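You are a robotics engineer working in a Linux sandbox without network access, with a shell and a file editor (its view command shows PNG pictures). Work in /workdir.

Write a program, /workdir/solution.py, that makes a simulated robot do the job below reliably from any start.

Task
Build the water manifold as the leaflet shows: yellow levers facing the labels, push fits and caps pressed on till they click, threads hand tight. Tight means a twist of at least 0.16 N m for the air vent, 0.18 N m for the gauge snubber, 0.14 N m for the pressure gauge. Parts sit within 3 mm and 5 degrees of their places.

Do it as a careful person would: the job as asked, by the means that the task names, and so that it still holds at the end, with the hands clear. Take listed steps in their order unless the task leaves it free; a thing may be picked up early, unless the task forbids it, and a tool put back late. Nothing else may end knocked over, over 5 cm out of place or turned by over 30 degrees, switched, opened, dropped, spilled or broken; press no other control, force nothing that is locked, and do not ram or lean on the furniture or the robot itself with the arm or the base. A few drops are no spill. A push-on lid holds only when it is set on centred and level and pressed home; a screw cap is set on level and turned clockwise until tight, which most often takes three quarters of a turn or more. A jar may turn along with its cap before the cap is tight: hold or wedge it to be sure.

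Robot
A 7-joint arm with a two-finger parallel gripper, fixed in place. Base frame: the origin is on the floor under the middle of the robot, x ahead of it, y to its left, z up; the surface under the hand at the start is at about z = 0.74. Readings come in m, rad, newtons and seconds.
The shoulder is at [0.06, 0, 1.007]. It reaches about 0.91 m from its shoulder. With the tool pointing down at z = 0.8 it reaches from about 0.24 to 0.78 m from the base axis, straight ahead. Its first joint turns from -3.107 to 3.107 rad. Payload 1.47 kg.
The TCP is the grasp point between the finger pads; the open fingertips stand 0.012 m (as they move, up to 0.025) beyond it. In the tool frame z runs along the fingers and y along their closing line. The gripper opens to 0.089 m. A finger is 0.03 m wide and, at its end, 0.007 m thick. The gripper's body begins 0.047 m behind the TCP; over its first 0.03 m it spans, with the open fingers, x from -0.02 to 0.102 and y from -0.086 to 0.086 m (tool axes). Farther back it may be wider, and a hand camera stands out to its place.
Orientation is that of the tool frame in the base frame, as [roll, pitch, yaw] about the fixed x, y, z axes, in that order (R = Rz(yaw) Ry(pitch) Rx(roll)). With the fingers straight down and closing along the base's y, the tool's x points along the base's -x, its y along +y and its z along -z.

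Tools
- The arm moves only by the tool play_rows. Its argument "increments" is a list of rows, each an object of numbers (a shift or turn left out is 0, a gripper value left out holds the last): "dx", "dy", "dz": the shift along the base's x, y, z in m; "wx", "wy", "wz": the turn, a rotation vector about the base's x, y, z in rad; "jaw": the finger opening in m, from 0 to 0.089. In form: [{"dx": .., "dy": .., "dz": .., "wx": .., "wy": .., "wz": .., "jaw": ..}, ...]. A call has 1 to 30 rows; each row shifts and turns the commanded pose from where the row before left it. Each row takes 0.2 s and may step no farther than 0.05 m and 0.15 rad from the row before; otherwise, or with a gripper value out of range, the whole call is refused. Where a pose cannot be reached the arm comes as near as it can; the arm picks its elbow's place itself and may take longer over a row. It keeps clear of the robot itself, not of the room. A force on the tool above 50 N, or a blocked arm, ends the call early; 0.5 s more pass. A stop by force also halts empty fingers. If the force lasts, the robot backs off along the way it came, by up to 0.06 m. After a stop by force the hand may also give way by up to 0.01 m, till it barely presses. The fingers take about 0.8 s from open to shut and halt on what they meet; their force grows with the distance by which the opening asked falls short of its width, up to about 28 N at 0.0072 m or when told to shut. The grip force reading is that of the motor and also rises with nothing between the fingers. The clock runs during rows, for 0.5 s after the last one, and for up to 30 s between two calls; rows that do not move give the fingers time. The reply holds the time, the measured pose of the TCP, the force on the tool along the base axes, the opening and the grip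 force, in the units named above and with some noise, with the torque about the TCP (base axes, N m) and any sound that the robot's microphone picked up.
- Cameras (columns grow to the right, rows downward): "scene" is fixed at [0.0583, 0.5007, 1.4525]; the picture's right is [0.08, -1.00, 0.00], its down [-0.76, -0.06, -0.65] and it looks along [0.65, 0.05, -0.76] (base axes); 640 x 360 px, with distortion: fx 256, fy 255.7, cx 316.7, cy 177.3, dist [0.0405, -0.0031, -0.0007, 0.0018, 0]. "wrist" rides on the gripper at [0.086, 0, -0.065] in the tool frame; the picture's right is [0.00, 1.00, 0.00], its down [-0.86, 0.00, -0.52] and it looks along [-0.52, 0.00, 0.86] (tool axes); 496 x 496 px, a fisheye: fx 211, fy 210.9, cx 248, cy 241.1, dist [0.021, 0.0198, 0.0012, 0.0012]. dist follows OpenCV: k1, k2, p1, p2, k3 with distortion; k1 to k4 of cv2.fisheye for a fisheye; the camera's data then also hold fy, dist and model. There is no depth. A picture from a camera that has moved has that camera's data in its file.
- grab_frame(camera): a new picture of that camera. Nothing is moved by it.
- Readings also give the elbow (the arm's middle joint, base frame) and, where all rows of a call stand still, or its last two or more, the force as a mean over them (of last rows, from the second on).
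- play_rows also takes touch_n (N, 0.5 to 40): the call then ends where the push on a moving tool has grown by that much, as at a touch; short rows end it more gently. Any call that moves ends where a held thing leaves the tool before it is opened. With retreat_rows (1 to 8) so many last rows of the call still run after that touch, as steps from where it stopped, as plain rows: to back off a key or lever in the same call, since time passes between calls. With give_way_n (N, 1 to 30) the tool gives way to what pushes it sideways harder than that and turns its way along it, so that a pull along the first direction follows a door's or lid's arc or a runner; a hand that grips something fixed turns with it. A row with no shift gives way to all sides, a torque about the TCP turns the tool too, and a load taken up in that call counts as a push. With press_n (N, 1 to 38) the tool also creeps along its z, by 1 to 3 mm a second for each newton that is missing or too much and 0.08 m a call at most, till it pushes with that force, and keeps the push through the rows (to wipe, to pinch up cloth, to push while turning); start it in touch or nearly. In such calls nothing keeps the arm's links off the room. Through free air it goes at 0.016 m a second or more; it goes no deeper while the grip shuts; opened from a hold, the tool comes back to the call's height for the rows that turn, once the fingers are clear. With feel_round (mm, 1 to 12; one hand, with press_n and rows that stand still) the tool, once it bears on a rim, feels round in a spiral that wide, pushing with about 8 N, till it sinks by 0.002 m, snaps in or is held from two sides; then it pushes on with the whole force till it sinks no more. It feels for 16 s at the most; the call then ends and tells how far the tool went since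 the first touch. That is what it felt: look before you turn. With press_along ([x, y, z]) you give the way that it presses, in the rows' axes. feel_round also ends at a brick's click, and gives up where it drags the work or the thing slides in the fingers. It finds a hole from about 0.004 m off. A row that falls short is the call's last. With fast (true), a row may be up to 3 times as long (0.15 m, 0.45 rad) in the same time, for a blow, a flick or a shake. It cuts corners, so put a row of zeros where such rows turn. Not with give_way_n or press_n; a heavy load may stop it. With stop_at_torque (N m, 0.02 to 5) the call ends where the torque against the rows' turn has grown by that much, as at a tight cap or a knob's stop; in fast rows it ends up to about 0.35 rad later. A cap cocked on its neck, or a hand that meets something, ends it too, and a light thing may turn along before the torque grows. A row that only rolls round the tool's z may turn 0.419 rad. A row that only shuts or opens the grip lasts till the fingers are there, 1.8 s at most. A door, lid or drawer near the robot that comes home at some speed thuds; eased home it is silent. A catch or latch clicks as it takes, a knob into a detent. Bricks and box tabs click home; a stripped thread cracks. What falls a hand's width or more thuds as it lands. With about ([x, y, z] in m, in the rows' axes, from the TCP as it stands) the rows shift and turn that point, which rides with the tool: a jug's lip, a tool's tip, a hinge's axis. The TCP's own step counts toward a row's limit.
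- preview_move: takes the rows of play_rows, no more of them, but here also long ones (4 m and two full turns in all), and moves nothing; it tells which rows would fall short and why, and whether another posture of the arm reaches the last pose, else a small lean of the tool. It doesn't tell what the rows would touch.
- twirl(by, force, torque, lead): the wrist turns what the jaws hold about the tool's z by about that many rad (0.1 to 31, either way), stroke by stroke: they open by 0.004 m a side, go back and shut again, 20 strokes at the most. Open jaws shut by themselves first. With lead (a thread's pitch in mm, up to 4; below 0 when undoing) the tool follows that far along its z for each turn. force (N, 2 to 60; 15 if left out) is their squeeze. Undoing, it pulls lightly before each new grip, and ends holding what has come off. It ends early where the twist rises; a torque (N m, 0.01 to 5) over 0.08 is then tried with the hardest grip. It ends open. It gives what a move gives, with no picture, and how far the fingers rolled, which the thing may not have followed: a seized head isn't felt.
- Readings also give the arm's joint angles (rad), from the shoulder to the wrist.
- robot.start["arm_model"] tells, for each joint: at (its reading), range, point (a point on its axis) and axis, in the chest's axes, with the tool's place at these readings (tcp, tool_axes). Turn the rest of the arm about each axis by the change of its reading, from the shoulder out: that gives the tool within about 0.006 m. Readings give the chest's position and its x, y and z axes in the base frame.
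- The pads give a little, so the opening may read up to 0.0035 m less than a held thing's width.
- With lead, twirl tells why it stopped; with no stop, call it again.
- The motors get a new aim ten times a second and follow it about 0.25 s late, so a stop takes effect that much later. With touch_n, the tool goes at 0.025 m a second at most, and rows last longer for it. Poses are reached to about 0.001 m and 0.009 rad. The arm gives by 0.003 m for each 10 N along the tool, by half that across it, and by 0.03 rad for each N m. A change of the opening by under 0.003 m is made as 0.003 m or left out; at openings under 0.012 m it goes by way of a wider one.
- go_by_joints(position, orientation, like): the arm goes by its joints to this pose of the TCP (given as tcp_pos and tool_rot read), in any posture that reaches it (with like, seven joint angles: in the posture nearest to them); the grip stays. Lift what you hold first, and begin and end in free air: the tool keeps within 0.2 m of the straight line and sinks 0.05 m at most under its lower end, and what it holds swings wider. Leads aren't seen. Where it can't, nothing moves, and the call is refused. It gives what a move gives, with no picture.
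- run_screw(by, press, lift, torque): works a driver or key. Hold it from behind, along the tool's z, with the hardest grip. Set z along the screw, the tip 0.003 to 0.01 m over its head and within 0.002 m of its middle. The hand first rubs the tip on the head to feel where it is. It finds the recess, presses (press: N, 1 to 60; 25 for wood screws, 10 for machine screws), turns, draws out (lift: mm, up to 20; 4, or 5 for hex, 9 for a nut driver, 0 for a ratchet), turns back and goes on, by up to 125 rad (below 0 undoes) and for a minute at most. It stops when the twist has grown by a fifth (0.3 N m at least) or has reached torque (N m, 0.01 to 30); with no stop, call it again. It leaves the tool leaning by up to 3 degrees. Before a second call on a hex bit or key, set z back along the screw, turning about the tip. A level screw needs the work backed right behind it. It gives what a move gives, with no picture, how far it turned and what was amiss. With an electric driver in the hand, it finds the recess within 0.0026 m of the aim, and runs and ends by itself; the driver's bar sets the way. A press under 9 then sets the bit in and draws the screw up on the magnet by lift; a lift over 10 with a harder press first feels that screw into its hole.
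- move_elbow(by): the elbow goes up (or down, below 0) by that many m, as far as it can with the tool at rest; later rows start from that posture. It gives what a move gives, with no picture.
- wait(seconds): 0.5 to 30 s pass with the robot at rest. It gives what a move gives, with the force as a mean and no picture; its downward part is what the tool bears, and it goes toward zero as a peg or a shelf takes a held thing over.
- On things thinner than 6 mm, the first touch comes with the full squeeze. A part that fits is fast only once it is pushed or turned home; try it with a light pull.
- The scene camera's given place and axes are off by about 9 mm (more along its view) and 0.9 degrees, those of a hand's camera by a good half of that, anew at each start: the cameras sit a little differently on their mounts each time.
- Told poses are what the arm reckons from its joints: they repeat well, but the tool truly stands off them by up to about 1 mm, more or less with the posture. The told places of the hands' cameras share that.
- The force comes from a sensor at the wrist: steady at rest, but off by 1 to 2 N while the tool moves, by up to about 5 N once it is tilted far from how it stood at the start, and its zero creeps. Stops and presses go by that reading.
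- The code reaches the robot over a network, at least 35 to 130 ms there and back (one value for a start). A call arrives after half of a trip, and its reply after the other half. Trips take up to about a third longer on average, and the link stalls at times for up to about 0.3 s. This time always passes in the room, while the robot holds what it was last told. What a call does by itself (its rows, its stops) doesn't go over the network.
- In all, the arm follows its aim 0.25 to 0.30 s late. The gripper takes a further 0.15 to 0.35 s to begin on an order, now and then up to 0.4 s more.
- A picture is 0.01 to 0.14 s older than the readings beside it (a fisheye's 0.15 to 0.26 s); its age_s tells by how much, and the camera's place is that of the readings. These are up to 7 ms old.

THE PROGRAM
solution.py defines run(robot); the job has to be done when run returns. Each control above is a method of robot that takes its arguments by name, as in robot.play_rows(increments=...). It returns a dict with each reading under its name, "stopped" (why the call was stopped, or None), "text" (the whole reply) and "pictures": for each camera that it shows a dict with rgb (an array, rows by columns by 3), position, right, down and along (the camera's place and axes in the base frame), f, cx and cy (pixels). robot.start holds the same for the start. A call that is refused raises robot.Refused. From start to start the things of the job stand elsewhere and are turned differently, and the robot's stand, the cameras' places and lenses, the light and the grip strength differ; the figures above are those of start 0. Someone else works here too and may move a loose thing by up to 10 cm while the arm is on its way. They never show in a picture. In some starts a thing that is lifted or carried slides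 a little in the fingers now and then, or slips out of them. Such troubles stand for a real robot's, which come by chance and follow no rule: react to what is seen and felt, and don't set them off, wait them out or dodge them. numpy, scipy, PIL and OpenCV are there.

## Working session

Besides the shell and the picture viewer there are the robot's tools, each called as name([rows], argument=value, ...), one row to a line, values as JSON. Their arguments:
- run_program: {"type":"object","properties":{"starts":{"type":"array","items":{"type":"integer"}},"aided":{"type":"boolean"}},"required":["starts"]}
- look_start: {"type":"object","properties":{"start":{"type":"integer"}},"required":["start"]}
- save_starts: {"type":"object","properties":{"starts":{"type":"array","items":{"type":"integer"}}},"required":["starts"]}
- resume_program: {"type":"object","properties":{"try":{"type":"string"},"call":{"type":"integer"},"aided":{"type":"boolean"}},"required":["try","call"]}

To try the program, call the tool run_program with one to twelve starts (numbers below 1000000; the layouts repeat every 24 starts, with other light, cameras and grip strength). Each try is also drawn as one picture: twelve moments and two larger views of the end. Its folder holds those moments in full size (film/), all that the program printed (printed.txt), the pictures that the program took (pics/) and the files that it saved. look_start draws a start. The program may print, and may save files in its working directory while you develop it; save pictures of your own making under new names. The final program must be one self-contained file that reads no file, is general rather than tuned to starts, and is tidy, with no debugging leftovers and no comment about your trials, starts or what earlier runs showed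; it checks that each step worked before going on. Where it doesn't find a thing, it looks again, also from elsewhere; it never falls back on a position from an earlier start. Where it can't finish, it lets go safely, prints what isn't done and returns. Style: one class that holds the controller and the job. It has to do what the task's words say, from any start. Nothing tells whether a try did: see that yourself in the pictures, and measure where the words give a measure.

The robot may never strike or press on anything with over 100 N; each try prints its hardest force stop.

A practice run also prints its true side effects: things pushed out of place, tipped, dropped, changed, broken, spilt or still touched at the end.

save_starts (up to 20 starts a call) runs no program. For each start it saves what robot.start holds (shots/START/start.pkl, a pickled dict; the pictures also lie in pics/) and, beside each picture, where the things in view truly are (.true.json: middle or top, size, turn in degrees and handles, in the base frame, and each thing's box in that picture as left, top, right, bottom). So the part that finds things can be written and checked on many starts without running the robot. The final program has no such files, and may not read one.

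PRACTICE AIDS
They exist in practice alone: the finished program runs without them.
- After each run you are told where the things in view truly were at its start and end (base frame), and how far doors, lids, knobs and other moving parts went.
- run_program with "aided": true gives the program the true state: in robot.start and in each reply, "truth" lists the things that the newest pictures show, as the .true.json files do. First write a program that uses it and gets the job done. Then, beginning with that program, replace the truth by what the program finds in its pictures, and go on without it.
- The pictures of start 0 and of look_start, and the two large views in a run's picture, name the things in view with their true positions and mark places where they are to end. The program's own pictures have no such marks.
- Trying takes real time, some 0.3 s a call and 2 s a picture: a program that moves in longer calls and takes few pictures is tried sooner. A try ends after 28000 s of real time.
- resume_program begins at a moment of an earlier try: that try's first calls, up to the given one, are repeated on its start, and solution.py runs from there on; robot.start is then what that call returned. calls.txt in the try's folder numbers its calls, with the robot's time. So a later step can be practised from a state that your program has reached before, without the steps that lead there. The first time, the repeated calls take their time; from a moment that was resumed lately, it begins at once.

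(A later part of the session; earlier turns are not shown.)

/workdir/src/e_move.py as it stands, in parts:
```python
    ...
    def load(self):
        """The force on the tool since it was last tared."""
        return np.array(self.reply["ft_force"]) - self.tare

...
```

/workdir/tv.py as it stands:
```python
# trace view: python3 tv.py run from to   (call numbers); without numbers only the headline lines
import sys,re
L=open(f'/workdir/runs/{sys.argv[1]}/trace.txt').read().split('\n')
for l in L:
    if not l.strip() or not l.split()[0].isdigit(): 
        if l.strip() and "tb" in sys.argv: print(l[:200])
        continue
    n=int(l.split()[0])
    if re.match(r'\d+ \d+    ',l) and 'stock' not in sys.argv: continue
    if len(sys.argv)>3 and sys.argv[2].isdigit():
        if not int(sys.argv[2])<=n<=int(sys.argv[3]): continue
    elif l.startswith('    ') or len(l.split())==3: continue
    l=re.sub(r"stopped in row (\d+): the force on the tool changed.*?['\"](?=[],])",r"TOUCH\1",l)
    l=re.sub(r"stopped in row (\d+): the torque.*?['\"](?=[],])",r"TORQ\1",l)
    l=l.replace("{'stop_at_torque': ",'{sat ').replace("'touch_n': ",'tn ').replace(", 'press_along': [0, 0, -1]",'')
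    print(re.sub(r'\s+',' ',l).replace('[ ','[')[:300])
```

```bash
cd /workdir && python3 - <<'E'
import re,pickle
s=pickle.load(open('shots/0/start.pkl','rb')); print(s['arm_model']['range'])
for run in ('0','25','26','27','29'):
    T=open(f'runs/020_start{run}/trace.txt').read().split('\n'); prev=0; last=''
    for l in T:
        if ' MOVE ' in l: last=l
        m=re.search(r'j3 (\S+)',l)
        if m:
            j=float(m[1])
            if abs(j-prev)>.7: print(run,re.sub(r'\s+',' ',l)[:130],'|',prev,'|',re.sub(r'\s+',' ',last)[:130])
            prev=j
E
python3 tv.py 020_start27 281 300 | cut -c1-200; tail -5 runs/020_start27/calls.txt | cut -c1-400
```

```text
[[-3.05433, 3.05433], [-2.02458, 2.05949], [-3.05433, 3.05433], [-0.05236, 3.15905], [-3.05433, 3.05433], [-1.65806, 3.10669], [-3.05433, 3.05433]]
0  26 48.4 0 tcp [ 162.4 -343. 316.9] e [-0.1 0.4 -0.1] F [-0.2 0.1 0.5] T 0.02 g 88.8 j3 -0.0  | -1.1 | 
0  65 125.6 13 {'stop_at_torque': 0.2} foot [165.3 0.4 62.6] e [ 0.6 -0.9 0.1] F [ 2.6 -0.3 -0.4] T 0.04 g 28.8 j3 -0.4  | 0.4 | 50 81 MOVE fit gauge snubber [ 23.5 -153.8 0. ] yaw 45.0 tilt 0.0 > [165. -0. 58.] lean 25 h 4 ahead 0 flat 0 head 0 cost 2.1
0  66 130.6 15 tcp [166.4 -4.6 95.9] e [-0. 0.2 0.3] F [0.2 0.7 1.6] T 0.02 g 28.8 j3 0.4  | -0.4 | 50 81 MOVE fit gauge snubber [ 23.5 -153.8 0. ] yaw 45.0 tilt 0.0 > [165. -0. 58.] lean 25 h 4 ahead 0 flat 0 head 0 cost 2.1
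0  67 133.7 13 {'stop_at_torque': 0.2} foot [165.3 0.4 62.5] e [ 0.6 -0.9 0.4] F [ 2.7 -0.2 0.8] T 0.04 g 28.8 j3 -0.4  | 0.4 | 50 81 MOVE fit gauge snubber [ 23.5 -153.8 0. ] yaw 45.0 tilt 0.0 > [165. -0. 58.] lean 25 h 4 ahead 0 flat 0 head 0 cost 2.1
0  68 138.7 15 tcp [166.4 -4.5 95.6] e [0.1 0.3 0.4] F [-0.5 0.7 1.2] T -0.01 g 28.8 j3 0.4  | -0.4 | 50 81 MOVE fit gauge snubber [ 23.5 -153.8 0. ] yaw 45.0 tilt 0.0 > [165. -0. 58.] lean 25 h 4 ahead 0 flat 0 head 0 cost 2.1
0  69 141.9 13 {'stop_at_torque': 0.2} foot [165.3 0.2 62.1] e [ 0.5 -1. 0.4] F [2.8 0.4 0.6] T 0.05 g 28.8 j3 -0.4  | 0.4 | 50 81 MOVE fit gauge snubber [ 23.5 -153.8 0. ] yaw 45.0 tilt 0.0 > [165. -0. 58.] lean 25 h 4 ahead 0 flat 0 head 0 cost 2.1
0  70 146.9 15 tcp [166.4 -5.3 95.1] e [-0.5 -0.3 0.3] F [-0.9 0.4 1.4] T 0.04 g 28.8 j3 0.4  | -0.4 | 50 81 MOVE fit gauge snubber [ 23.5 -153.8 0. ] yaw 45.0 tilt 0.0 > [165. -0. 58.] lean 25 h 4 ahead 0 flat 0 head 0 cost 2.1
0  71 150.1 13 {'stop_at_torque': 0.2} foot [164.7 0.1 61.7] e [ 0.1 -0.6 0.4] F [-0.8 -1.9 1. ] T 0.0 g 28.8 j3 -0.4  | 0.4 | 50 81 MOVE fit gauge snubber [ 23.5 -153.8 0. ] yaw 45.0 tilt 0.0 > [165. -0. 58.] lean 25 h 4 ahead 0 flat 0 head 0 cost 2.1
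0  72 155.1 15 tcp [166.4 -4.8 94.7] e [-0.1 0.1 0.3] F [-0.3 0.3 1.1] T -0.01 g 28.8 j3 0.4  | -0.4 | 50 81 MOVE fit gauge snubber [ 23.5 -153.8 0. ] yaw 45.0 tilt 0.0 > [165. -0. 58.] lean 25 h 4 ahead 0 flat 0 head 0 cost 2.1
0  73 158.3 13 {'stop_at_torque': 0.2} foot [165.1 0.2 61.3] e [ 0.3 -0.8 0.4] F [ 2.2 -1.3 1.9] T 0.0 g 28.8 j3 -0.4  | 0.4 | 50 81 MOVE fit gauge snubber [ 23.5 -153.8 0. ] yaw 45.0 tilt 0.0 > [165. -0. 58.] lean 25 h 4 ahead 0 flat 0 head 0 cost 2.1
0  74 163.1 15 tcp [166.6 -5.4 94.3] e [-0.4 -0.5 0.3] F [0.2 0.1 0.9] T 0.0 g 28.8 j3 0.4  | -0.4 | 50 81 MOVE fit gauge snubber [ 23.5 -153.8 0. ] yaw 45.0 tilt 0.0 > [165. -0. 58.] lean 25 h 4 ahead 0 flat 0 head 0 cost 2.1
0  75 166.3 13 {'stop_at_torque': 0.2} foot [164.3 -0.1 61. ] e [-0.3 -0.6 0.5] F [-0.7 -2.1 1. ] T 0.02 g 28.8 j3 -0.4  | 0.4 | 50 81 MOVE fit gauge snubber [ 23.5 -153.8 0. ] yaw 45.0 tilt 0.0 > [165. -0. 58.] lean 25 h 4 ahead 0 flat 0 head 0 cost 2.1
0  76 171.3 15 tcp [166.6 -5.3 94. ] e [-0.3 -0.5 0.4] F [0. 0.2 1. ] T 0.01 g 28.8 j3 0.4  | -0.4 | 50 81 MOVE fit gauge snubber [ 23.5 -153.8 0. ] yaw 45.0 tilt 0.0 > [165. -0. 58.] lean 25 h 4 ahead 0 flat 0 head 0 cost 2.1
0  77 174.5 13 {'stop_at_torque': 0.2} foot [164.7 0.1 60.8] e [ 0.1 -0.8 0.7] F [-1.9 -2.7 2.1] T 0.02 g 28.8 j3 -0.4  | 0.4 | 50 81 MOVE fit gauge snubber [ 23.5 -153.8 0. ] yaw 45.0 tilt 0.0 > [165. -0. 58.] lean 25 h 4 ahead 0 flat 0 head 0 cost 2.1
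0  78 179.5 15 tcp [166.3 -4.7 93.3] e [-0.1 0.2 0.1] F [0.2 0.1 1.2] T 0.01 g 28.8 j3 0.4  | -0.4 | 50 81 MOVE fit gauge snubber [ 23.5 -153.8 0. ] yaw 45.0 tilt 0.0 > [165. -0. 58.] lean 25 h 4 ahead 0 flat 0 head 0 cost 2.1
0  79 182.7 13 {'stop_at_torque': 0.2} foot [165.4 0.4 59.9] e [ 0.6 -1. 0.2] F [ 2.5 -0.9 0.8] T 0.07 g 28.8 j3 -0.4  | 0.4 | 50 81 MOVE fit gauge snubber [ 23.5 -153.8 0. ] yaw 45.0 tilt 0.0 > [165. -0. 58.] lean 25 h 4 ahead 0 flat 0 head 0 cost 2.1
0  80 187.4 15 tcp [166.7 -5.3 93.2] e [-0.2 -0.5 0.4] F [0.2 0. 1.3] T 0.01 g 28.8 j3 0.4  | -0.4 | 50 81 MOVE fit gauge snubber [ 23.5 -153.8 0. ] yaw 45.0 tilt 0.0 > [165. -0. 58.] lean 25 h 4 ahead 0 flat 0 head 0 cost 2.1
0  81 190.6 13 {'stop_at_torque': 0.2} foot [164.4 0. 60. ] e [-0.2 -0.6 0.7] F [-1.2 -2.8 2. ] T 0.02 g 28.8 j3 -0.4  | 0.4 | 50 81 MOVE fit gauge snubber [ 23.5 -153.8 0. ] yaw 45.0 tilt 0.0 > [165. -0. 58.] lean 25 h 4 ahead 0 flat 0 head 0 cost 2.1
0  82 195.4 15 tcp [166.4 -4.6 91.8] e [-0. 0.2 -0.6] F [-0.4 0.1 1. ] T 0.01 g 28.8 j3 0.4  | -0.4 | 50 81 MOVE fit gauge snubber [ 23.5 -153.8 0. ] yaw 45.0 tilt 0.0 > [165. -0. 58.] lean 25 h 4 ahead 0 flat 0 head 0 cost 2.1
0  83 198.6 13 {'stop_at_torque': 0.2} foot [165.1 0.1 58.7] e [ 0.3 -0.9 -0.2] F [ 2.1 -1.2 1. ] T 0.06 g 28.8 j3 -0.4  | 0.4 | 50 81 MOVE fit gauge snubber [ 23.5 -153.8 0. ] yaw 45.0 tilt 0.0 > [165. -0. 58.] lean 25 h 4 ahead 0 flat 0 head 0 cost 2.1
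0  84 203.6 15 tcp [166.4 -4.6 93.1] e [0.1 0.2 1.1] F [-0.4 0.4 3. ] T -0.01 g 28.8 j3 0.4  | -0.4 | 50 81 MOVE fit gauge snubber [ 23.5 -153.8 0. ] yaw 45.0 tilt 0.0 > [165. -0. 58.] lean 25 h 4 ahead 0 flat 0 head 0 cost 2.1
0  85 206.8 13 {'stop_at_torque': 0.2} foot [165.3 0.3 59.7] e [ 0.5 -0.9 1.2] F [ 2.5 -0.1 2.5] T 0.06 g 28.8 j3 -0.4  | 0.4 | 50 81 MOVE fit gauge snubber [ 23.5 -153.8 0. ] yaw 45.0 tilt 0.0 > [165. -0. 58.] lean 25 h 4 ahead 0 flat 0 head 0 cost 2.1
0  86 211.6 15 tcp [166.4 -5.1 91.6] e [-0.3 -0.2 -0. ] F [-1.2 -0.1 1.4] T 0.02 g 28.8 j3 0.4  | -0.4 | 50 81 MOVE fit gauge snubber [ 23.5 -153.8 0. ] yaw 45.0 tilt 0.0 > [165. -0. 58.] lean 25 h 4 ahead 0 flat 0 head 0 cost 2.1
0  94 224.4 12 tcp [ 165.2 -145.8 117. ] e [-0.2 -0.4 0.4] F [-0.4 -0.1 1.1] T -0.02 g 88.8 j3 0.4  | -0.4 | 50 81 MOVE fit gauge snubber [ 23.5 -153.8 0. ] yaw 45.0 tilt 0.0 > [165. -0. 58.] lean 25 h 4 ahead 0 flat 0 head 0 cost 2.1
0  110 247.7 13 {'stop_at_torque': 0.2} foot [165.8 0.8 88.8] e [ 1.1 -1.6 0.3] F [ 1.7 -1.9 1. ] T 0.02 g 49.2 j3 -0.4  | 0.4 | 96 225 MOVE fit pressure gauge [ 223.8 -162. 0. ] yaw 45.0 tilt 0.0 > [165. -0. 84.] lean 25 h 12 ahead 0 flat 0 head -30 cost 1.1
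0  111 253.0 15 tcp [165.8 -3.3 127.3] e [ 0. -0.4 0.3] F [0. 0.1 1. ] T -0.02 g 49.2 j3 0.4  | -0.4 | 96 225 MOVE fit pressure gauge [ 223.8 -162. 0. ] yaw 45.0 tilt 0.0 > [165. -0. 84.] lean 25 h 12 ahead 0 flat 0 head -30 cost 1.1
0  112 256.2 13 {'stop_at_torque': 0.2} foot [165.3 0.3 88.5] e [ 0.7 -1.7 0.5] F [ 1.9 -2. 0.8] T 0.04 g 49.2 j3 -0.4  | 0.4 | 96 225 MOVE fit pressure gauge [ 223.8 -162. 0. ] yaw 45.0 tilt 0.0 > [165. -0. 84.] lean 25 h 12 ahead 0 flat 0 head -30 cost 1.1
0  113 261.7 15 tcp [165.7 -3.1 127. ] e [ 0.1 -0.2 0.4] F [-0.2 0.3 0.9] T -0.01 g 49.2 j3 0.4  | -0.4 | 96 225 MOVE fit pressure gauge [ 223.8 -162. 0. ] yaw 45.0 tilt 0.0 > [165. -0. 84.] lean 25 h 12 ahead 0 flat 0 head -30 cost 1.1
0  114 264.9 13 {'stop_at_torque': 0.2} foot [165.6 0.8 88.6] e [ 1. -1.6 1. ] F [ 0.5 -2.5 1.9] T 0.04 g 49.2 j3 -0.4  | 0.4 | 96 225 MOVE fit pressure gauge [ 223.8 -162. 0. ] yaw 45.0 tilt 0.0 > [165. -0. 84.] lean 25 h 12 ahead 0 flat 0 head -30 cost 1.1
0  115 270.6 15 tcp [165.7 -3.3 126.3] e [ 0. -0.3 0.1] F [0. 0.2 1. ] T -0.02 g 49.2 j3 0.4  | -0.4 | 96 225 MOVE fit pressure gauge [ 223.8 -162. 0. ] yaw 45.0 tilt 0.0 > [165. -0. 84.] lean 25 h 12 ahead 0 flat 0 head -30 cost 1.1
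0  116 273.8 13 {'stop_at_torque': 0.2} foot [165.5 0.2 87.8] e [ 0.6 -1.7 0.5] F [ 2.3 -2.3 1. ] T 0.03 g 49.2 j3 -0.4  | 0.4 | 96 225 MOVE fit pressure gauge [ 223.8 -162. 0. ] yaw 45.0 tilt 0.0 > [165. -0. 84.] lean 25 h 12 ahead 0 flat 0 head -30 cost 1.1
0  117 279.2 15 tcp [165.6 -2.9 126.2] e [0.2 0.1 0.4] F [0.1 2.4 1.5] T -0.04 g 49.2 j3 0.4  | -0.4 | 96 225 MOVE fit pressure gauge [ 223.8 -162. 0. ] yaw 45.0 tilt 0.0 > [165. -0. 84.] lean 25 h 12 ahead 0 flat 0 head -30 cost 1.1
0  118 282.4 13 {'stop_at_torque': 0.2} foot [166.1 0.7 87.7] e [ 1.3 -1.8 0.8] F [ 1.1 -2.8 2.3] T 0.06 g 49.2 j3 -0.4  | 0.4 | 96 225 MOVE fit pressure gauge [ 223.8 -162. 0. ] yaw 45.0 tilt 0.0 > [165. -0. 84.] lean 25 h 12 ahead 0 flat 0 head -30 cost 1.1
0  119 287.9 15 tcp [165.9 -3.1 125.9] e [ 0.2 -0.3 0.5] F [-0.5 0.1 3.2] T -0.04 g 48.8 j3 0.4  | -0.4 | 96 225 MOVE fit pressure gauge [ 223.8 -162. 0. ] yaw 45.0 tilt 0.0 > [165. -0. 84.] lean 25 h 12 ahead 0 flat 0 head -30 cost 1.1
0  120 291.1 13 {'stop_at_torque': 0.2} foot [165.3 0.5 87.4] e [ 0.7 -1.6 1. ] F [ 1.7 -1.7 2.8] T 0.07 g 48.8 j3 -0.4  | 0.4 | 96 225 MOVE fit pressure gauge [ 223.8 -162. 0. ] yaw 45.0 tilt 0.0 > [165. -0. 84.] lean 25 h 12 ahead 0 flat 0 head -30 cost 1.1
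0  121 296.5 15 tcp [165.7 -2.7 125.2] e [0.4 0.1 0.2] F [0.5 2.4 1. ] T -0.01 g 48.8 j3 0.4  | -0.4 | 96 225 MOVE fit pressure gauge [ 223.8 -162. 0. ] yaw 45.0 tilt 0.0 > [165. -0. 84.] lean 25 h 12 ahead 0 flat 0 head -30 cost 1.1
0  122 299.6 13 {'stop_at_torque': 0.2} foot [165.9 0.7 86.2] e [ 1.2 -1.8 0.2] F [ 1.7 -2.5 1.2] T 0.01 g 48.8 j3 -0.4  | 0.4 | 96 225 MOVE fit pressure gauge [ 223.8 -162. 0. ] yaw 45.0 tilt 0.0 > [165. -0. 84.] lean 25 h 12 ahead 0 flat 0 head -30 cost 1.1
0  123 305.2 15 tcp [165.9 -3.3 124.7] e [ 0.1 -0.4 0.1] F [-0.1 -0.2 1.1] T -0.02 g 49.2 j3 0.4  | -0.4 | 96 225 MOVE fit pressure gauge [ 223.8 -162. 0. ] yaw 45.0 tilt 0.0 > [165. -0. 84.] lean 25 h 12 ahead 0 flat 0 head -30 cost 1.1
0  124 308.5 13 {'stop_at_torque': 0.2} foot [165.4 0.6 85.7] e [ 0.8 -1.5 0.1] F [ 1.4 -2.7 1. ] T 0.05 g 49.2 j3 -0.4  | 0.4 | 96 225 MOVE fit pressure gauge [ 223.8 -162. 0. ] yaw 45.0 tilt 0.0 > [165. -0. 84.] lean 25 h 12 ahead 0 flat 0 head -30 cost 1.1
0  125 314.1 15 tcp [165.6 -2.9 125.3] e [ 0.2 -0. 1.1] F [-0.1 0.2 3.1] T -0.02 g 49.2 j3 0.4  | -0.4 | 96 225 MOVE fit pressure gauge [ 223.8 -162. 0. ] yaw 45.0 tilt 0.0 > [165. -0. 84.] lean 25 h 12 ahead 0 flat 0 head -30 cost 1.1
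0  126 317.2 13 {'stop_at_torque': 0.2} foot [165.9 0.6 86.5] e [ 1.1 -1.9 1.2] F [ 1.8 -2.1 2.9] T 0.08 g 49.2 j3 -0.4  | 0.4 | 96 225 MOVE fit pressure gauge [ 223.8 -162. 0. ] yaw 45.0 tilt 0.0 > [165. -0. 84.] lean 25 h 12 ahead 0 flat 0 head -30 cost 1.1
0  127 322.6 15 tcp [165.8 -3.5 124.6] e [-0.1 -0.5 0.8] F [-0.4 -0.1 3.5] T -0.01 g 49.2 j3 0.4  | -0.4 | 96 225 MOVE fit pressure gauge [ 223.8 -162. 0. ] yaw 45.0 tilt 0.0 > [165. -0. 84.] lean 25 h 12 ahead 0 flat 0 head -30 cost 1.1
0  128 325.8 13 {'stop_at_torque': 0.2} foot [165.5 0.3 85.9] e [ 0.7 -1.6 1. ] F [ 1.3 -2.4 3. ] T 0.06 g 49.2 j3 -0.4  | 0.4 | 96 225 MOVE fit pressure gauge [ 223.8 -162. 0. ] yaw 45.0 tilt 0.0 > [165. -0. 84.] lean 25 h 12 ahead 0 flat 0 head -30 cost 1.1
0  129 331.1 15 tcp [166. -3.6 123.4] e [ 0. -0.7 -0. ] F [ 0.1 -0.3 1.1] T 0.01 g 49.2 j3 0.4  | -0.4 | 96 225 MOVE fit pressure gauge [ 223.8 -162. 0. ] yaw 45.0 tilt 0.0 > [165. -0. 84.] lean 25 h 12 ahead 0 flat 0 head -30 cost 1.1
0  130 334.3 13 {'stop_at_torque': 0.2} foot [165.1 0.4 84.5] e [ 0.4 -1.4 0.1] F [-1.8 -3.8 1.3] T 0.06 g 49.2 j3 -0.4  | 0.4 | 96 225 MOVE fit pressure gauge [ 223.8 -162. 0. ] yaw 45.0 tilt 0.0 > [165. -0. 84.] lean 25 h 12 ahead 0 flat 0 head -30 cost 1.1
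0  131 339.8 15 tcp [165.9 -3.2 123.6] e [ 0.2 -0.4 0.6] F [ 0. -0.3 1.3] T -0.01 g 49.2 j3 0.4  | -0.4 | 96 225 MOVE fit pressure gauge [ 223.8 -162. 0. ] yaw 45.0 tilt 0.0 > [165. -0. 84.] lean 25 h 12 ahead 0 flat 0 head -30 cost 1.1
0  152 375.3 17 {'stop_at_torque': 0.2} foot [-166. -0.4 62.4] e [-0.8 0.2 0.2] F [-1.2 0.2 0.3] T -0.01 g 37.2 j3 -0.4  | 0.6 | 139 352 MOVE fit air vent [-42.1 -78. 0. ] yaw 45.0 tilt 0.0 > [-165. 0. 59.] lean 25 h 25 ahead 0 flat 0 head 82 cost 0.8
0  153 381.5 19 tcp [-160.5 -1.9 115.7] e [ 0.1 0. -0. ] F [0.7 0.6 1.7] T -0.02 g 37.6 j3 0.6  | -0.4 | 139 352 MOVE fit air vent [-42.1 -78. 0. ] yaw 45.0 tilt 0.0 > [-165. 0. 59.] lean 25 h 25 ahead 0 flat 0 head 82 cost 0.8
0  154 385.5 17 {'stop_at_torque': 0.2} foot [-166.3 -0.5 61.7] e [-0.9 0.4 0.1] F [-3.3 -1.4 1.1] T 0.06 g 37.6 j3 -0.4  | 0.6 | 139 352 MOVE fit air vent [-42.1 -78. 0. ] yaw 45.0 tilt 0.0 > [-165. 0. 59.] lean 25 h 25 ahead 0 flat 0 head 82 cost 0.8
0  155 391.8 19 tcp [-159.8 -2.1 114.6] e [ 0.5 -0.7 -0.5] F [-0.4 -2.4 1.9] T 0.02 g 37.6 j3 0.6  | -0.4 | 139 352 MOVE fit air vent [-42.1 -78. 0. ] yaw 45.0 tilt 0.0 > [-165. 0. 59.] lean 25 h 25 ahead 0 flat 0 head 82 cost 0.8
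0  156 395.8 17 {'stop_at_torque': 0.2} foot [-167.1 -1. 60.9] e [-1.7 0.7 -0.2] F [-2.5 -1.4 1.9] T 0.0 g 37.6 j3 -0.4  | 0.6 | 139 352 MOVE fit air vent [-42.1 -78. 0. ] yaw 45.0 tilt 0.0 > [-165. 0. 59.] lean 25 h 25 ahead 0 flat 0 head 82 cost 0.8
0  157 401.9 19 tcp [-160.6 -1.9 115.3] e [0. 0. 0.7] F [-0.3 0.2 3.8] T 0.02 g 36.8 j3 0.6  | -0.4 | 139 352 MOVE fit air vent [-42.1 -78. 0. ] yaw 45.0 tilt 0.0 > [-165. 0. 59.] lean 25 h 25 ahead 0 flat 0 head 82 cost 0.8
0  158 405.9 17 {'stop_at_torque': 0.2} foot [-165.8 -0.2 61.3] e [-0.6 0.4 0.7] F [-0.7 0.5 3.9] T 0.02 g 36.8 j3 -0.4  | 0.6 | 139 352 MOVE fit air vent [-42.1 -78. 0. ] yaw 45.0 tilt 0.0 > [-165. 0. 59.] lean 25 h 25 ahead 0 flat 0 head 82 cost 0.8
0  159 412.1 19 tcp [-161. -1.9 114. ] e [-0.2 0.3 -0.1] F [-2.3 0.1 2. ] T -0.02 g 37.6 j3 0.6  | -0.4 | 139 352 MOVE fit air vent [-42.1 -78. 0. ] yaw 45.0 tilt 0.0 > [-165. 0. 59.] lean 25 h 25 ahead 0 flat 0 head 82 cost 0.8
0  160 416.1 17 {'stop_at_torque': 0.2} foot [-165.9 -0.1 60.3] e [-0.4 0.5 0.3] F [-0.8 0.1 1.3] T -0.01 g 37.6 j3 -0.4  | 0.6 | 139 352 MOVE fit air vent [-42.1 -78. 0. ] yaw 45.0 tilt 0.0 > [-165. 0. 59.] lean 25 h 25 ahead 0 flat 0 head 82 cost 0.8
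0  161 422.4 19 tcp [-160.3 -1.9 114.1] e [ 0.2 -0.2 0.6] F [0. 0.1 4.1] T 0.0 g 37.6 j3 0.6  | -0.4 | 139 352 MOVE fit air vent [-42.1 -78. 0. ] yaw 45.0 tilt 0.0 > [-165. 0. 59.] lean 25 h 25 ahead 0 flat 0 head 82 cost 0.8
0  162 426.4 17 {'stop_at_torque': 0.2} foot [-166.3 -0.6 60.4] e [-1.1 0.4 0.9] F [-2. 0.1 3. ] T 0.05 g 37.6 j3 -0.4  | 0.6 | 139 352 MOVE fit air vent [-42.1 -78. 0. ] yaw 45.0 tilt 0.0 > [-165. 0. 59.] lean 25 h 25 ahead 0 flat 0 head 82 cost 0.8
0  163 432.5 19 tcp [-160.5 -2.1 113.8] e [-0.1 -0.2 0.8] F [0. 0.3 4.4] T -0.02 g 36.8 j3 0.6  | -0.4 | 139 352 MOVE fit air vent [-42.1 -78. 0. ] yaw 45.0 tilt 0.0 > [-165. 0. 59.] lean 25 h 25 ahead 0 flat 0 head 82 cost 0.8
0  164 436.5 17 {'stop_at_torque': 0.2} foot [-166.4 -0.5 60. ] e [-1.1 0.6 1. ] F [-3.6 -0.9 3.7] T 0.06 g 36.8 j3 -0.4  | 0.6 | 139 352 MOVE fit air vent [-42.1 -78. 0. ] yaw 45.0 tilt 0.0 > [-165. 0. 59.] lean 25 h 25 ahead 0 flat 0 head 82 cost 0.8
0  165 443.3 19 tcp [-160.8 -1.9 112.7] e [-0.1 0.1 0.2] F [-0.3 0.3 1.4] T -0.03 g 37.6 j3 0.6  | -0.4 | 139 352 MOVE fit air vent [-42.1 -78. 0. ] yaw 45.0 tilt 0.0 > [-165. 0. 59.] lean 25 h 25 ahead 0 flat 0 head 82 cost 0.8
0  166 447.3 17 {'stop_at_torque': 0.2} foot [-166.1 -0.3 58.8] e [-0.7 0.3 0.4] F [-1.3 -0.3 2.7] T 0.02 g 37.6 j3 -0.4  | 0.6 | 139 352 MOVE fit air vent [-42.1 -78. 0. ] yaw 45.0 tilt 0.0 > [-165. 0. 59.] lean 25 h 25 ahead 0 flat 0 head 82 cost 0.8
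0  167 453.6 19 tcp [-160.5 -1.8 112.2] e [0.2 0. 0.3] F [-0.3 0.2 1.6] T -0.02 g 37.6 j3 0.6  | -0.4 | 139 352 MOVE fit air vent [-42.1 -78. 0. ] yaw 45.0 tilt 0.0 > [-165. 0. 59.] lean 25 h 25 ahead 0 flat 0 head 82 cost 0.8
< truncated lines 64-256 >
...0 cost 1.0
29  68 153.2 19 tcp [170. -3.6 95. ] e [ 0.1 0.1 -0. ] F [0.9 0.4 0.9] T -0.01 g 28.8 j3 0.0  | -1.0 | 52 90 MOVE fit gauge snubber [ 230.2 -245.7 0. ] yaw 44.9 tilt 0.0 > [165. 0. 58.] lean 25 h 4 ahead 0 flat 0 head -30 cost 1.0
29  69 157.2 17 {'stop_at_torque': 0.2} foot [164.5 0.7 61.2] e [-0.7 1.4 -0.3] F [-1.4 3.3 1.4] T 0.04 g 28.8 j3 -1.0  | 0.0 | 52 90 MOVE fit gauge snubber [ 230.2 -245.7 0. ] yaw 44.9 tilt 0.0 > [165. 0. 58.] lean 25 h 4 ahead 0 flat 0 head -30 cost 1.0
29  70 162.8 19 tcp [170. -3.7 94.7] e [-0. 0.1 0.2] F [1.2 0.5 1.3] T 0.01 g 28.8 j3 0.0  | -1.0 | 52 90 MOVE fit gauge snubber [ 230.2 -245.7 0. ] yaw 44.9 tilt 0.0 > [165. 0. 58.] lean 25 h 4 ahead 0 flat 0 head -30 cost 1.0
29  71 166.8 17 {'stop_at_torque': 0.2} foot [164.7 0.9 61.4] e [-0.3 1.5 0.4] F [-0.9 3.9 1.5] T 0.03 g 28.8 j3 -1.0  | 0.0 | 52 90 MOVE fit gauge snubber [ 230.2 -245.7 0. ] yaw 44.9 tilt 0.0 > [165. 0. 58.] lean 25 h 4 ahead 0 flat 0 head -30 cost 1.0
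29  72 172.8 19 tcp [170.7 -4.1 94.2] e [ 0.2 -0.7 0.2] F [ 0.3 -1.5 1. ] T 0.0 g 28.8 j3 0.1  | -1.0 | 52 90 MOVE fit gauge snubber [ 230.2 -245.7 0. ] yaw 44.9 tilt 0.0 > [165. 0. 58.] lean 25 h 4 ahead 0 flat 0 head -30 cost 1.0
29  73 176.8 17 {'stop_at_torque': 0.2} foot [163.7 0.5 60.5] e [-1.4 1.8 0.1] F [-2.1 1.3 1.5] T 0.02 g 28.8 j3 -1.0  | 0.1 | 52 90 MOVE fit gauge snubber [ 230.2 -245.7 0. ] yaw 44.9 tilt 0.0 > [165. 0. 58.] lean 25 h 4 ahead 0 flat 0 head -30 cost 1.0
29  74 182.5 19 tcp [170.9 -3.9 93.6] e [ 0.5 -0.7 0.2] F [0.6 0.4 1.2] T 0.0 g 28.8 j3 0.1  | -1.0 | 52 90 MOVE fit gauge snubber [ 230.2 -245.7 0. ] yaw 44.9 tilt 0.0 > [165. 0. 58.] lean 25 h 4 ahead 0 flat 0 head -30 cost 1.0
29  75 186.5 17 {'stop_at_torque': 0.2} foot [163.8 0.6 60.2] e [-1.2 1.7 0.3] F [-2.4 2.8 1.3] T 0.04 g 28.8 j3 -1.0  | 0.1 | 52 90 MOVE fit gauge snubber [ 230.2 -245.7 0. ] yaw 44.9 tilt 0.0 > [165. 0. 58.] lean 25 h 4 ahead 0 flat 0 head -30 cost 1.0
29  76 192.1 19 tcp [169.7 -3.3 93.1] e [0.1 0.6 0.2] F [1.3 0.5 1. ] T 0.02 g 28.8 j3 0.1  | -1.0 | 52 90 MOVE fit gauge snubber [ 230.2 -245.7 0. ] yaw 44.9 tilt 0.0 > [165. 0. 58.] lean 25 h 4 ahead 0 flat 0 head -30 cost 1.0
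29  77 196.2 17 {'stop_at_torque': 0.2} foot [164.7 0.8 59.6] e [-0.3 1.4 0.2] F [-0.5 4.7 1.3] T 0.04 g 28.8 j3 -1.0  | 0.1 | 52 90 MOVE fit gauge snubber [ 230.2 -245.7 0. ] yaw 44.9 tilt 0.0 > [165. 0. 58.] lean 25 h 4 ahead 0 flat 0 head -30 cost 1.0
29  78 202.2 19 tcp [170.1 -3.7 92.8] e [0.1 0. 0.4] F [0.4 0. 1.2] T 0.01 g 28.8 j3 0.1  | -1.0 | 52 90 MOVE fit gauge snubber [ 230.2 -245.7 0. ] yaw 44.9 tilt 0.0 > [165. 0. 58.] lean 25 h 4 ahead 0 flat 0 head -30 cost 1.0
29  79 206.2 17 {'stop_at_torque': 0.2} foot [164.3 0.8 59.3] e [-0.9 1.7 0.5] F [-2.5 2.5 1.4] T 0.03 g 28.8 j3 -0.9  | 0.1 | 52 90 MOVE fit gauge snubber [ 230.2 -245.7 0. ] yaw 44.9 tilt 0.0 > [165. 0. 58.] lean 25 h 4 ahead 0 flat 0 head -30 cost 1.0
29  80 212.5 19 tcp [170.1 -3.6 92.2] e [0.2 0.1 0.4] F [ 0.2 -0.1 1.5] T 0.02 g 28.8 j3 0.2  | -0.9 | 52 90 MOVE fit gauge snubber [ 230.2 -245.7 0. ] yaw 44.9 tilt 0.0 > [165. 0. 58.] lean 25 h 4 ahead 0 flat 0 head -30 cost 1.0
29  81 216.7 17 {'stop_at_torque': 0.2} foot [164.9 0.9 58.7] e [-0.3 1.1 0.4] F [-0.5 2.5 1.3] T -0.31 g 28.8 j3 -0.9 ['stopped in r | 0.2 | 52 90 MOVE fit gauge snubber [ 230.2 -245.7 0. ] yaw 44.9 tilt 0.0 > [165. 0. 58.] lean 25 h 4 ahead 0 flat 0 head -30 cost 1.0
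29  82 222.1 18 tcp [170.4 -3.9 91.5] e [ 0.2 -0.3 0.2] F [1.9 0.4 1. ] T 0.03 g 28.8 j3 0.2  | -0.9 | 52 90 MOVE fit gauge snubber [ 230.2 -245.7 0. ] yaw 44.9 tilt 0.0 > [165. 0. 58.] lean 25 h 4 ahead 0 flat 0 head -30 cost 1.0
29  108 275.2 17 {'stop_at_torque': 0.2} foot [164.6 0.9 87.4] e [-0.9 1.2 -0.3] F [5.8 4.1 1.2] T 0.06 g 49.2 j3 -1.0  | -0.1 | 94 234 MOVE fit pressure gauge [ 156.4 -158.1 0. ] yaw 44.9 tilt 0.0 > [165. 0. 84.] lean 25 h 12 ahead 0 flat 0 head -15 cost 0.0
29  109 281.8 19 tcp [171.3 -5.5 125.9] e [-0.3 -2.3 -0.5] F [6.1 1.4 0.9] T -0.02 g 49.7 j3 0.0  | -1.0 | 94 234 MOVE fit pressure gauge [ 156.4 -158.1 0. ] yaw 44.9 tilt 0.0 > [165. 0. 84.] lean 25 h 12 ahead 0 flat 0 head -15 cost 0.0
29  110 285.9 17 {'stop_at_torque': 0.2} foot [162.2 0.2 86.9] e [-2.9 2.4 -0.3] F [1.4 6.9 1.1] T 0.08 g 49.7 j3 -1.0  | 0.0 | 94 234 MOVE fit pressure gauge [ 156.4 -158.1 0. ] yaw 44.9 tilt 0.0 > [165. 0. 84.] lean 25 h 12 ahead 0 flat 0 head -15 cost 0.0
29  111 292.9 19 tcp [171.4 -5.8 125.8] e [-0.4 -2.6 -0.1] F [ 4.7 -0.3 0.6] T -0.02 g 49.9 j3 0.0  | -1.0 | 94 234 MOVE fit pressure gauge [ 156.4 -158.1 0. ] yaw 44.9 tilt 0.0 > [165. 0. 84.] lean 25 h 12 ahead 0 flat 0 head -15 cost 0.0
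29  112 296.9 17 {'stop_at_torque': 0.2} foot [162. -0. 86.3] e [-3.1 2.3 -0.2] F [1. 6.1 0.9] T 0.09 g 49.9 j3 -1.0  | 0.0 | 94 234 MOVE fit pressure gauge [ 156.4 -158.1 0. ] yaw 44.9 tilt 0.0 > [165. 0. 84.] lean 25 h 12 ahead 0 flat 0 head -15 cost 0.0
29  113 304.1 19 tcp [171.4 -5.5 125.1] e [-0.3 -2.4 -0.2] F [4.6 1.3 0.9] T -0.02 g 48.7 j3 0.1  | -1.0 | 94 234 MOVE fit pressure gauge [ 156.4 -158.1 0. ] yaw 44.9 tilt 0.0 > [165. 0. 84.] lean 25 h 12 ahead 0 flat 0 head -15 cost 0.0
29  114 308.1 17 {'stop_at_torque': 0.2} foot [162.2 0. 86.1] e [-3.1 2.2 0. ] F [0.6 6.7 1.2] T 0.08 g 48.7 j3 -1.0  | 0.1 | 94 234 MOVE fit pressure gauge [ 156.4 -158.1 0. ] yaw 44.9 tilt 0.0 > [165. 0. 84.] lean 25 h 12 ahead 0 flat 0 head -15 cost 0.0
29  115 315.2 19 tcp [171.5 -5.4 124.3] e [-0.1 -2.4 -0.5] F [4.5 1.5 0.7] T -0.04 g 49.9 j3 0.1  | -1.0 | 94 234 MOVE fit pressure gauge [ 156.4 -158.1 0. ] yaw 44.9 tilt 0.0 > [165. 0. 84.] lean 25 h 12 ahead 0 flat 0 head -15 cost 0.0
29  116 319.2 17 {'stop_at_torque': 0.2} foot [162.2 -0. 85.1] e [-3.1 2.1 -0.5] F [1.4 7.2 0.8] T 0.1 g 49.9 j3 -0.9  | 0.1 | 94 234 MOVE fit pressure gauge [ 156.4 -158.1 0. ] yaw 44.9 tilt 0.0 > [165. 0. 84.] lean 25 h 12 ahead 0 flat 0 head -15 cost 0.0
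29  117 326.2 19 tcp [171.8 -6. 123.8] e [-0.3 -3. -0.5] F [ 4.4 -0.3 0.9] T -0.04 g 49.7 j3 0.1  | -0.9 | 94 234 MOVE fit pressure gauge [ 156.4 -158.1 0. ] yaw 44.9 tilt 0.0 > [165. 0. 84.] lean 25 h 12 ahead 0 flat 0 head -15 cost 0.0
29  118 330.2 17 {'stop_at_torque': 0.2} foot [161.6 0.1 84.6] e [-3.3 2.6 -0.3] F [1.3 6.7 0.9] T 0.09 g 49.7 j3 -0.9  | 0.1 | 94 234 MOVE fit pressure gauge [ 156.4 -158.1 0. ] yaw 44.9 tilt 0.0 > [165. 0. 84.] lean 25 h 12 ahead 0 flat 0 head -15 cost 0.0
29  119 337.5 19 tcp [171.4 -5.5 123.7] e [-0.2 -2.4 0. ] F [4.5 1.5 0.6] T -0.01 g 49.2 j3 0.2  | -0.9 | 94 234 MOVE fit pressure gauge [ 156.4 -158.1 0. ] yaw 44.9 tilt 0.0 > [165. 0. 84.] lean 25 h 12 ahead 0 flat 0 head -15 cost 0.0
29  120 341.5 17 {'stop_at_torque': 0.2} foot [162.3 0.3 84.5] e [-3. 2.3 0. ] F [2.1 6.3 1.2] T 0.07 g 49.2 j3 -0.9  | 0.2 | 94 234 MOVE fit pressure gauge [ 156.4 -158.1 0. ] yaw 44.9 tilt 0.0 > [165. 0. 84.] lean 25 h 12 ahead 0 flat 0 head -15 cost 0.0
29  121 348.5 19 tcp [171.7 -5.5 122.8] e [ 0. -2.6 -0.4] F [ 2.9 -0.7 1.1] T -0.01 g 49.9 j3 0.2  | -0.9 | 94 234 MOVE fit pressure gauge [ 156.4 -158.1 0. ] yaw 44.9 tilt 0.0 > [165. 0. 84.] lean 25 h 12 ahead 0 flat 0 head -15 cost 0.0
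29  122 352.5 17 {'stop_at_torque': 0.2} foot [162. -0. 83.6] e [-3.2 2.3 -0.4] F [1.1 6.6 0.7] T 0.1 g 49.9 j3 -0.9  | 0.2 | 94 234 MOVE fit pressure gauge [ 156.4 -158.1 0. ] yaw 44.9 tilt 0.0 > [165. 0. 84.] lean 25 h 12 ahead 0 flat 0 head -15 cost 0.0
29  123 359.6 19 tcp [171.8 -5.8 122.1] e [-0.2 -2.9 -0.6] F [ 3.8 -0.5 0.7] T -0.01 g 49.2 j3 0.2  | -0.9 | 94 234 MOVE fit pressure gauge [ 156.4 -158.1 0. ] yaw 44.9 tilt 0.0 > [165. 0. 84.] lean 25 h 12 ahead 0 flat 0 head -15 cost 0.0
29  124 363.7 17 {'stop_at_torque': 0.2} foot [162.1 -0. 83.3] e [-3.4 1.7 -0.1] F [0.6 2.8 1.1] T -0.15 g 49.7 j3 -0.8 ['stopped in  | 0.2 | 94 234 MOVE fit pressure gauge [ 156.4 -158.1 0. ] yaw 44.9 tilt 0.0 > [165. 0. 84.] lean 25 h 12 ahead 0 flat 0 head -15 cost 0.0
29  146 401.1 17 {'stop_at_torque': 0.2} foot [-163.6 1.3 62.1] e [ 0.9 -1.6 -0.1] F [ 1.6 -1.8 0.8] T 0.02 g 37.2 j3 -1.1  | -0.2 | 131 373 MOVE fit air vent [-234.6 -79.4 0. ] yaw 44.9 tilt 0.0 > [-165. -0. 59.] lean 25 h 25 ahead 0 flat 0 head 127 cost 1.2
29  147 407.3 19 tcp [-159.7 -0.2 116.4] e [-0. 0. 0.4] F [ 0.3 -0.3 1.9] T -0.02 g 37.7 j3 -0.2  | -1.1 | 131 373 MOVE fit air vent [-234.6 -79.4 0. ] yaw 44.9 tilt 0.0 > [-165. -0. 59.] lean 25 h 25 ahead 0 flat 0 head 127 cost 1.2
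29  148 411.4 17 {'stop_at_torque': 0.2} foot [-163.7 1.3 62. ] e [ 0.8 -1.4 0.4] F [ 1.3 -2.5 3.8] T 0.02 g 37.7 j3 -1.1  | -0.2 | 131 373 MOVE fit air vent [-234.6 -79.4 0. ] yaw 44.9 tilt 0.0 > [-165. -0. 59.] lean 25 h 25 ahead 0 flat 0 head 127 cost 1.2
29  149 418.0 19 tcp [-159.9 -0.1 115.5] e [-0.1 0.2 0.1] F [1.5 1.6 2. ] T 0.0 g 37.7 j3 -0.2  | -1.1 | 131 373 MOVE fit air vent [-234.6 -79.4 0. ] yaw 44.9 tilt 0.0 > [-165. -0. 59.] lean 25 h 25 ahead 0 flat 0 head 127 cost 1.2
29  150 422.0 17 {'stop_at_torque': 0.2} foot [-163.5 1.3 61.1] e [ 1. -1.5 -0. ] F [ 2.1 -2.5 2.6] T 0.04 g 37.7 j3 -1.1  | -0.2 | 131 373 MOVE fit air vent [-234.6 -79.4 0. ] yaw 44.9 tilt 0.0 > [-165. -0. 59.] lean 25 h 25 ahead 0 flat 0 head 127 cost 1.2
29  151 428.4 19 tcp [-159.8 -0. 115.2] e [-0. 0.2 0.3] F [0. 0.2 1.8] T -0.02 g 36.7 j3 -0.1  | -1.1 | 131 373 MOVE fit air vent [-234.6 -79.4 0. ] yaw 44.9 tilt 0.0 > [-165. -0. 59.] lean 25 h 25 ahead 0 flat 0 head 127 cost 1.2
29  152 432.4 17 {'stop_at_torque': 0.2} foot [-163.5 1.3 60.9] e [ 0.9 -1.5 0.3] F [ 0.5 -2.3 2. ] T 0.04 g 36.7 j3 -1.1  | -0.1 | 131 373 MOVE fit air vent [-234.6 -79.4 0. ] yaw 44.9 tilt 0.0 > [-165. -0. 59.] lean 25 h 25 ahead 0 flat 0 head 127 cost 1.2
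29  153 438.2 19 tcp [-159.7 -0. 114.8] e [0.1 0.1 0.4] F [1.7 1.3 1.8] T -0.02 g 37.7 j3 -0.1  | -1.1 | 131 373 MOVE fit air vent [-234.6 -79.4 0. ] yaw 44.9 tilt 0.0 > [-165. -0. 59.] lean 25 h 25 ahead 0 flat 0 head 127 cost 1.2
29  154 442.3 17 {'stop_at_torque': 0.2} foot [-163.6 0.9 60.8] e [ 0.6 -1.7 0.8] F [ 0.9 -1.7 4.8] T 0.02 g 37.7 j3 -1.0  | -0.1 | 131 373 MOVE fit air vent [-234.6 -79.4 0. ] yaw 44.9 tilt 0.0 > [-165. -0. 59.] lean 25 h 25 ahead 0 flat 0 head 127 cost 1.2
29  155 448.4 19 tcp [-160.1 -0.2 114. ] e [-0.3 0.3 0.2] F [1.9 1.4 1.6] T -0.03 g 37.7 j3 -0.1  | -1.0 | 131 373 MOVE fit air vent [-234.6 -79.4 0. ] yaw 44.9 tilt 0.0 > [-165. -0. 59.] lean 25 h 25 ahead 0 flat 0 head 127 cost 1.2
29  156 452.5 17 {'stop_at_torque': 0.2} foot [-163.1 1.9 59.9] e [ 1.5 -1.4 0.4] F [3.5 1. 2.4] T 0.02 g 37.7 j3 -1.0  | -0.1 | 131 373 MOVE fit air vent [-234.6 -79.4 0. ] yaw 44.9 tilt 0.0 > [-165. -0. 59.] lean 25 h 25 ahead 0 flat 0 head 127 cost 1.2
29  157 458.1 19 tcp [-159.7 -0. 113. ] e [ 0.1 0.1 -0.3] F [0.3 0.3 1.6] T -0.03 g 36.7 j3 -0.1  | -1.0 | 131 373 MOVE fit air vent [-234.6 -79.4 0. ] yaw 44.9 tilt 0.0 > [-165. -0. 59.] lean 25 h 25 ahead 0 flat 0 head 127 cost 1.2
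29  158 462.1 17 {'stop_at_torque': 0.2} foot [-163.7 1.3 58.7] e [ 0.8 -1.4 -0.3] F [ 1.4 -2.2 2.2] T 0.03 g 36.7 j3 -1.0  | -0.1 | 131 373 MOVE fit air vent [-234.6 -79.4 0. ] yaw 44.9 tilt 0.0 > [-165. -0. 59.] lean 25 h 25 ahead 0 flat 0 head 127 cost 1.2
29  159 468.0 19 tcp [-159.7 -0.2 113.3] e [-0. 0. 0.5] F [1. 1.4 1.7] T -0.04 g 37.7 j3 -0.1  | -1.0 | 131 373 MOVE fit air vent [-234.6 -79.4 0. ] yaw 44.9 tilt 0.0 > [-165. -0. 59.] lean 25 h 25 ahead 0 flat 0 head 127 cost 1.2
29  160 472.0 17 {'stop_at_torque': 0.2} foot [-163.5 1.2 59. ] e [ 0.9 -1.5 0.6] F [ 1.1 -2.5 4.3] T 0.02 g 37.7 j3 -1.0  | -0.1 | 131 373 MOVE fit air vent [-234.6 -79.4 0. ] yaw 44.9 tilt 0.0 > [-165. -0. 59.] lean 25 h 25 ahead 0 flat 0 head 127 cost 1.2
29  161 478.2 19 tcp [-160.1 -0.2 112.7] e [-0.3 0.3 0.5] F [1.3 0.9 4.3] T -0.03 g 37.7 j3 -0.1  | -1.0 | 131 373 MOVE fit air vent [-234.6 -79.4 0. ] yaw 44.9 tilt 0.0 > [-165. -0. 59.] lean 25 h 25 ahead 0 flat 0 head 127 cost 1.2
29  162 482.3 17 {'stop_at_torque': 0.2} foot [-163.3 1.4 58.7] e [ 0.9 -2.2 0.8] F [0.7 2.1 2.5] T -0.25 g 37.7 j3 -1.0 ['stopped in | -0.1 | 131 373 MOVE fit air vent [-234.6 -79.4 0. ] yaw 44.9 tilt 0.0 > [-165. -0. 59.] lean 25 h 25 ahead 0 flat 0 head 127 cost 1.2
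29  165 489.9 19 tcp [-160.4 -0. 111.8] e [-0.4 0.6 0.1] F [-1.6 1.1 2.1] T -0.05 g 37.2 j3 -0.0  | -1.0 | 131 373 MOVE fit air vent [-234.6 -79.4 0. ] yaw 44.9 tilt 0.0 > [-165. -0. 59.] lean 25 h 25 ahead 0 flat 0 head 127 cost 1.2
29  186 522.3 0 foot [ -22.9 -171.7 284.9] e [-0.1 -0.3 -0.6] F [-0.2 0. 2. ] T 0.0 g 16.8 j3 0.0  | -1.1 | 173 500 MOVE fit vent cap [ -19. -224.3 0. ] yaw 44.9 tilt 0.0 > [-165. -0. 113.] lean 25 h 3 ahead 0 flat 0 head 7 cost 2.2
29  200 546.1 13 tcp [-151.4 -251.1 113.7] e [ 0.4 -0.1 0.7] F [ 0.3 -0.5 -0.3] T -0.03 g 88.8 j3 -0.8  | -0.1 | 199 539 MOVE fit valve [-156.8 -249. 0. ] yaw 65.6 tilt 0.0 > [-103. 0. 58.] lean 25 h 34 ahead 0 flat 0 head 66 cost 1.9
29  228 585.1 10 tcp [ 63.5 -172.2 114. ] e [-0.4 0.1 1. ] F [-0.1 -0.3 0.8] T -0.02 g 88.8 j3 -1.3  | -0.3 | 227 579 MOVE fit valve [ 60.4 -167.6 0. ] yaw 38.6 tilt 0.0 > [-53. 0. 58.] lean 25 h 34 ahead 0 flat 0 head 39 cost 3.2
29  235 596.0 12 foot [ 61.8 -185.4 258.3] e [-0.2 0. 1. ] F [-0.2 -0.1 -0.3] T 0.0 g 26.9 j3 -0.6  | -1.7 | 227 579 MOVE fit valve [ 60.4 -167.6 0. ] yaw 38.6 tilt 0.0 > [-53. 0. 58.] lean 25 h 34 ahead 0 flat 0 head 39 cost 3.2
29  308 691.0 7 tcp [ 46.7 -145.2 139.3] e [-0.1 0.5 -0.9] F [0.2 0. 1.1] T 0.01 g 88.8 j3 2.1  | 0.5 | 284 656 MOVE fit valve [-162.1 -77.4 0. ] yaw -94.1 tilt 0.0 > [47. -0. 58.] lean 38 h 43 ahead 0 flat 0 head -94 cost 10.4
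29  312 699.3 0 tcp [ 46.1 -162.3 317.7] e [ 0.3 -0.1 0.7] F [-0.1 0. 0.8] T 0.01 g 88.8 j3 0.1  | 2.1 | 310 692 MOVE fit valve [-179.4 113.8 0. ] yaw -127.8 tilt 0.0 > [97. 0. 58.] lean 12 h 34 ahead 8 flat 0 head 30 cost 10.9
29  392 855.2 0 foot [ 37.8 -190.1 243.2] e [0.2 0.3 0.1] F [-0.1 -0.2 0.2] T 0.02 g 16.8 j3 0.0  | 1.0 | 371 808 MOVE fit blue riser [-238.4 -144.3 8. ] yaw 44.9 tilt 0.0 > [47. -0. 98.] lean 25 h 50 ahead 0 flat 0 head 30 cost 0.5
281 659 INSPECT ('valve [-2.9 0. 58.6] yaw -0.4 tilt 0.0', 'rise 0.6', '0.36') clicked True
281 659 MOVE fit valve [-248.6 -13.3 0. ] yaw -100.0 tilt 0.0 > [47. -0. 58.] lean 25 h 34 ahead 0 flat 0 head -100 cost 3.9
281 659 pick
 282 665.6 17 tcp [-254.1 -12.4 114.9] e [-0.1 -0.1 1.9] F [0.6 0.2 1.4] T -0.05 g 88.9 j3 2.2 
284 667 LOCATE valve 0.24 [0.2 -0.4 0. ]
 285 668.4 2 tcp [-254. -12.9 98.6] e [-0.1 -0.1 2. ] F [0.6 0.3 1.4] T -0.04 g 37.1 j3 2.3 
 286 670.4 1 {tn 5} tcp [-254.4 -12.9 62.8] e [-0.4 0.1 1.8] F [0.6 0. 1.4] T -0.03 g 37.1 j3 2.3 
 287 671.9 1 tcp [-254.3 -12.9 62.8] e [-0.3 0.1 1.8] F [0.8 -0.2 1.5] T -0.03 g 26.9 j3 2.3 
 288 673.1 3 foot [-247.8 -14.2 28.5] e [0. -0.6 2.3] F [0.7 0.4 0.3] T -0.06 g 26.9 j3 2.2 
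288 673 enter
 289 678.7 22 foot [-193.9 -164.5 258.8] e [-0.1 -0.1 1.3] F [0.5 0.1 0.5] T -0.03 g 26.9 j3 2.3 
285 668.4 s play_rows
286 670.4 s play_rows
287 671.9 s play_rows
288 673.1 s play_rows
289 678.7 s play_rows
```

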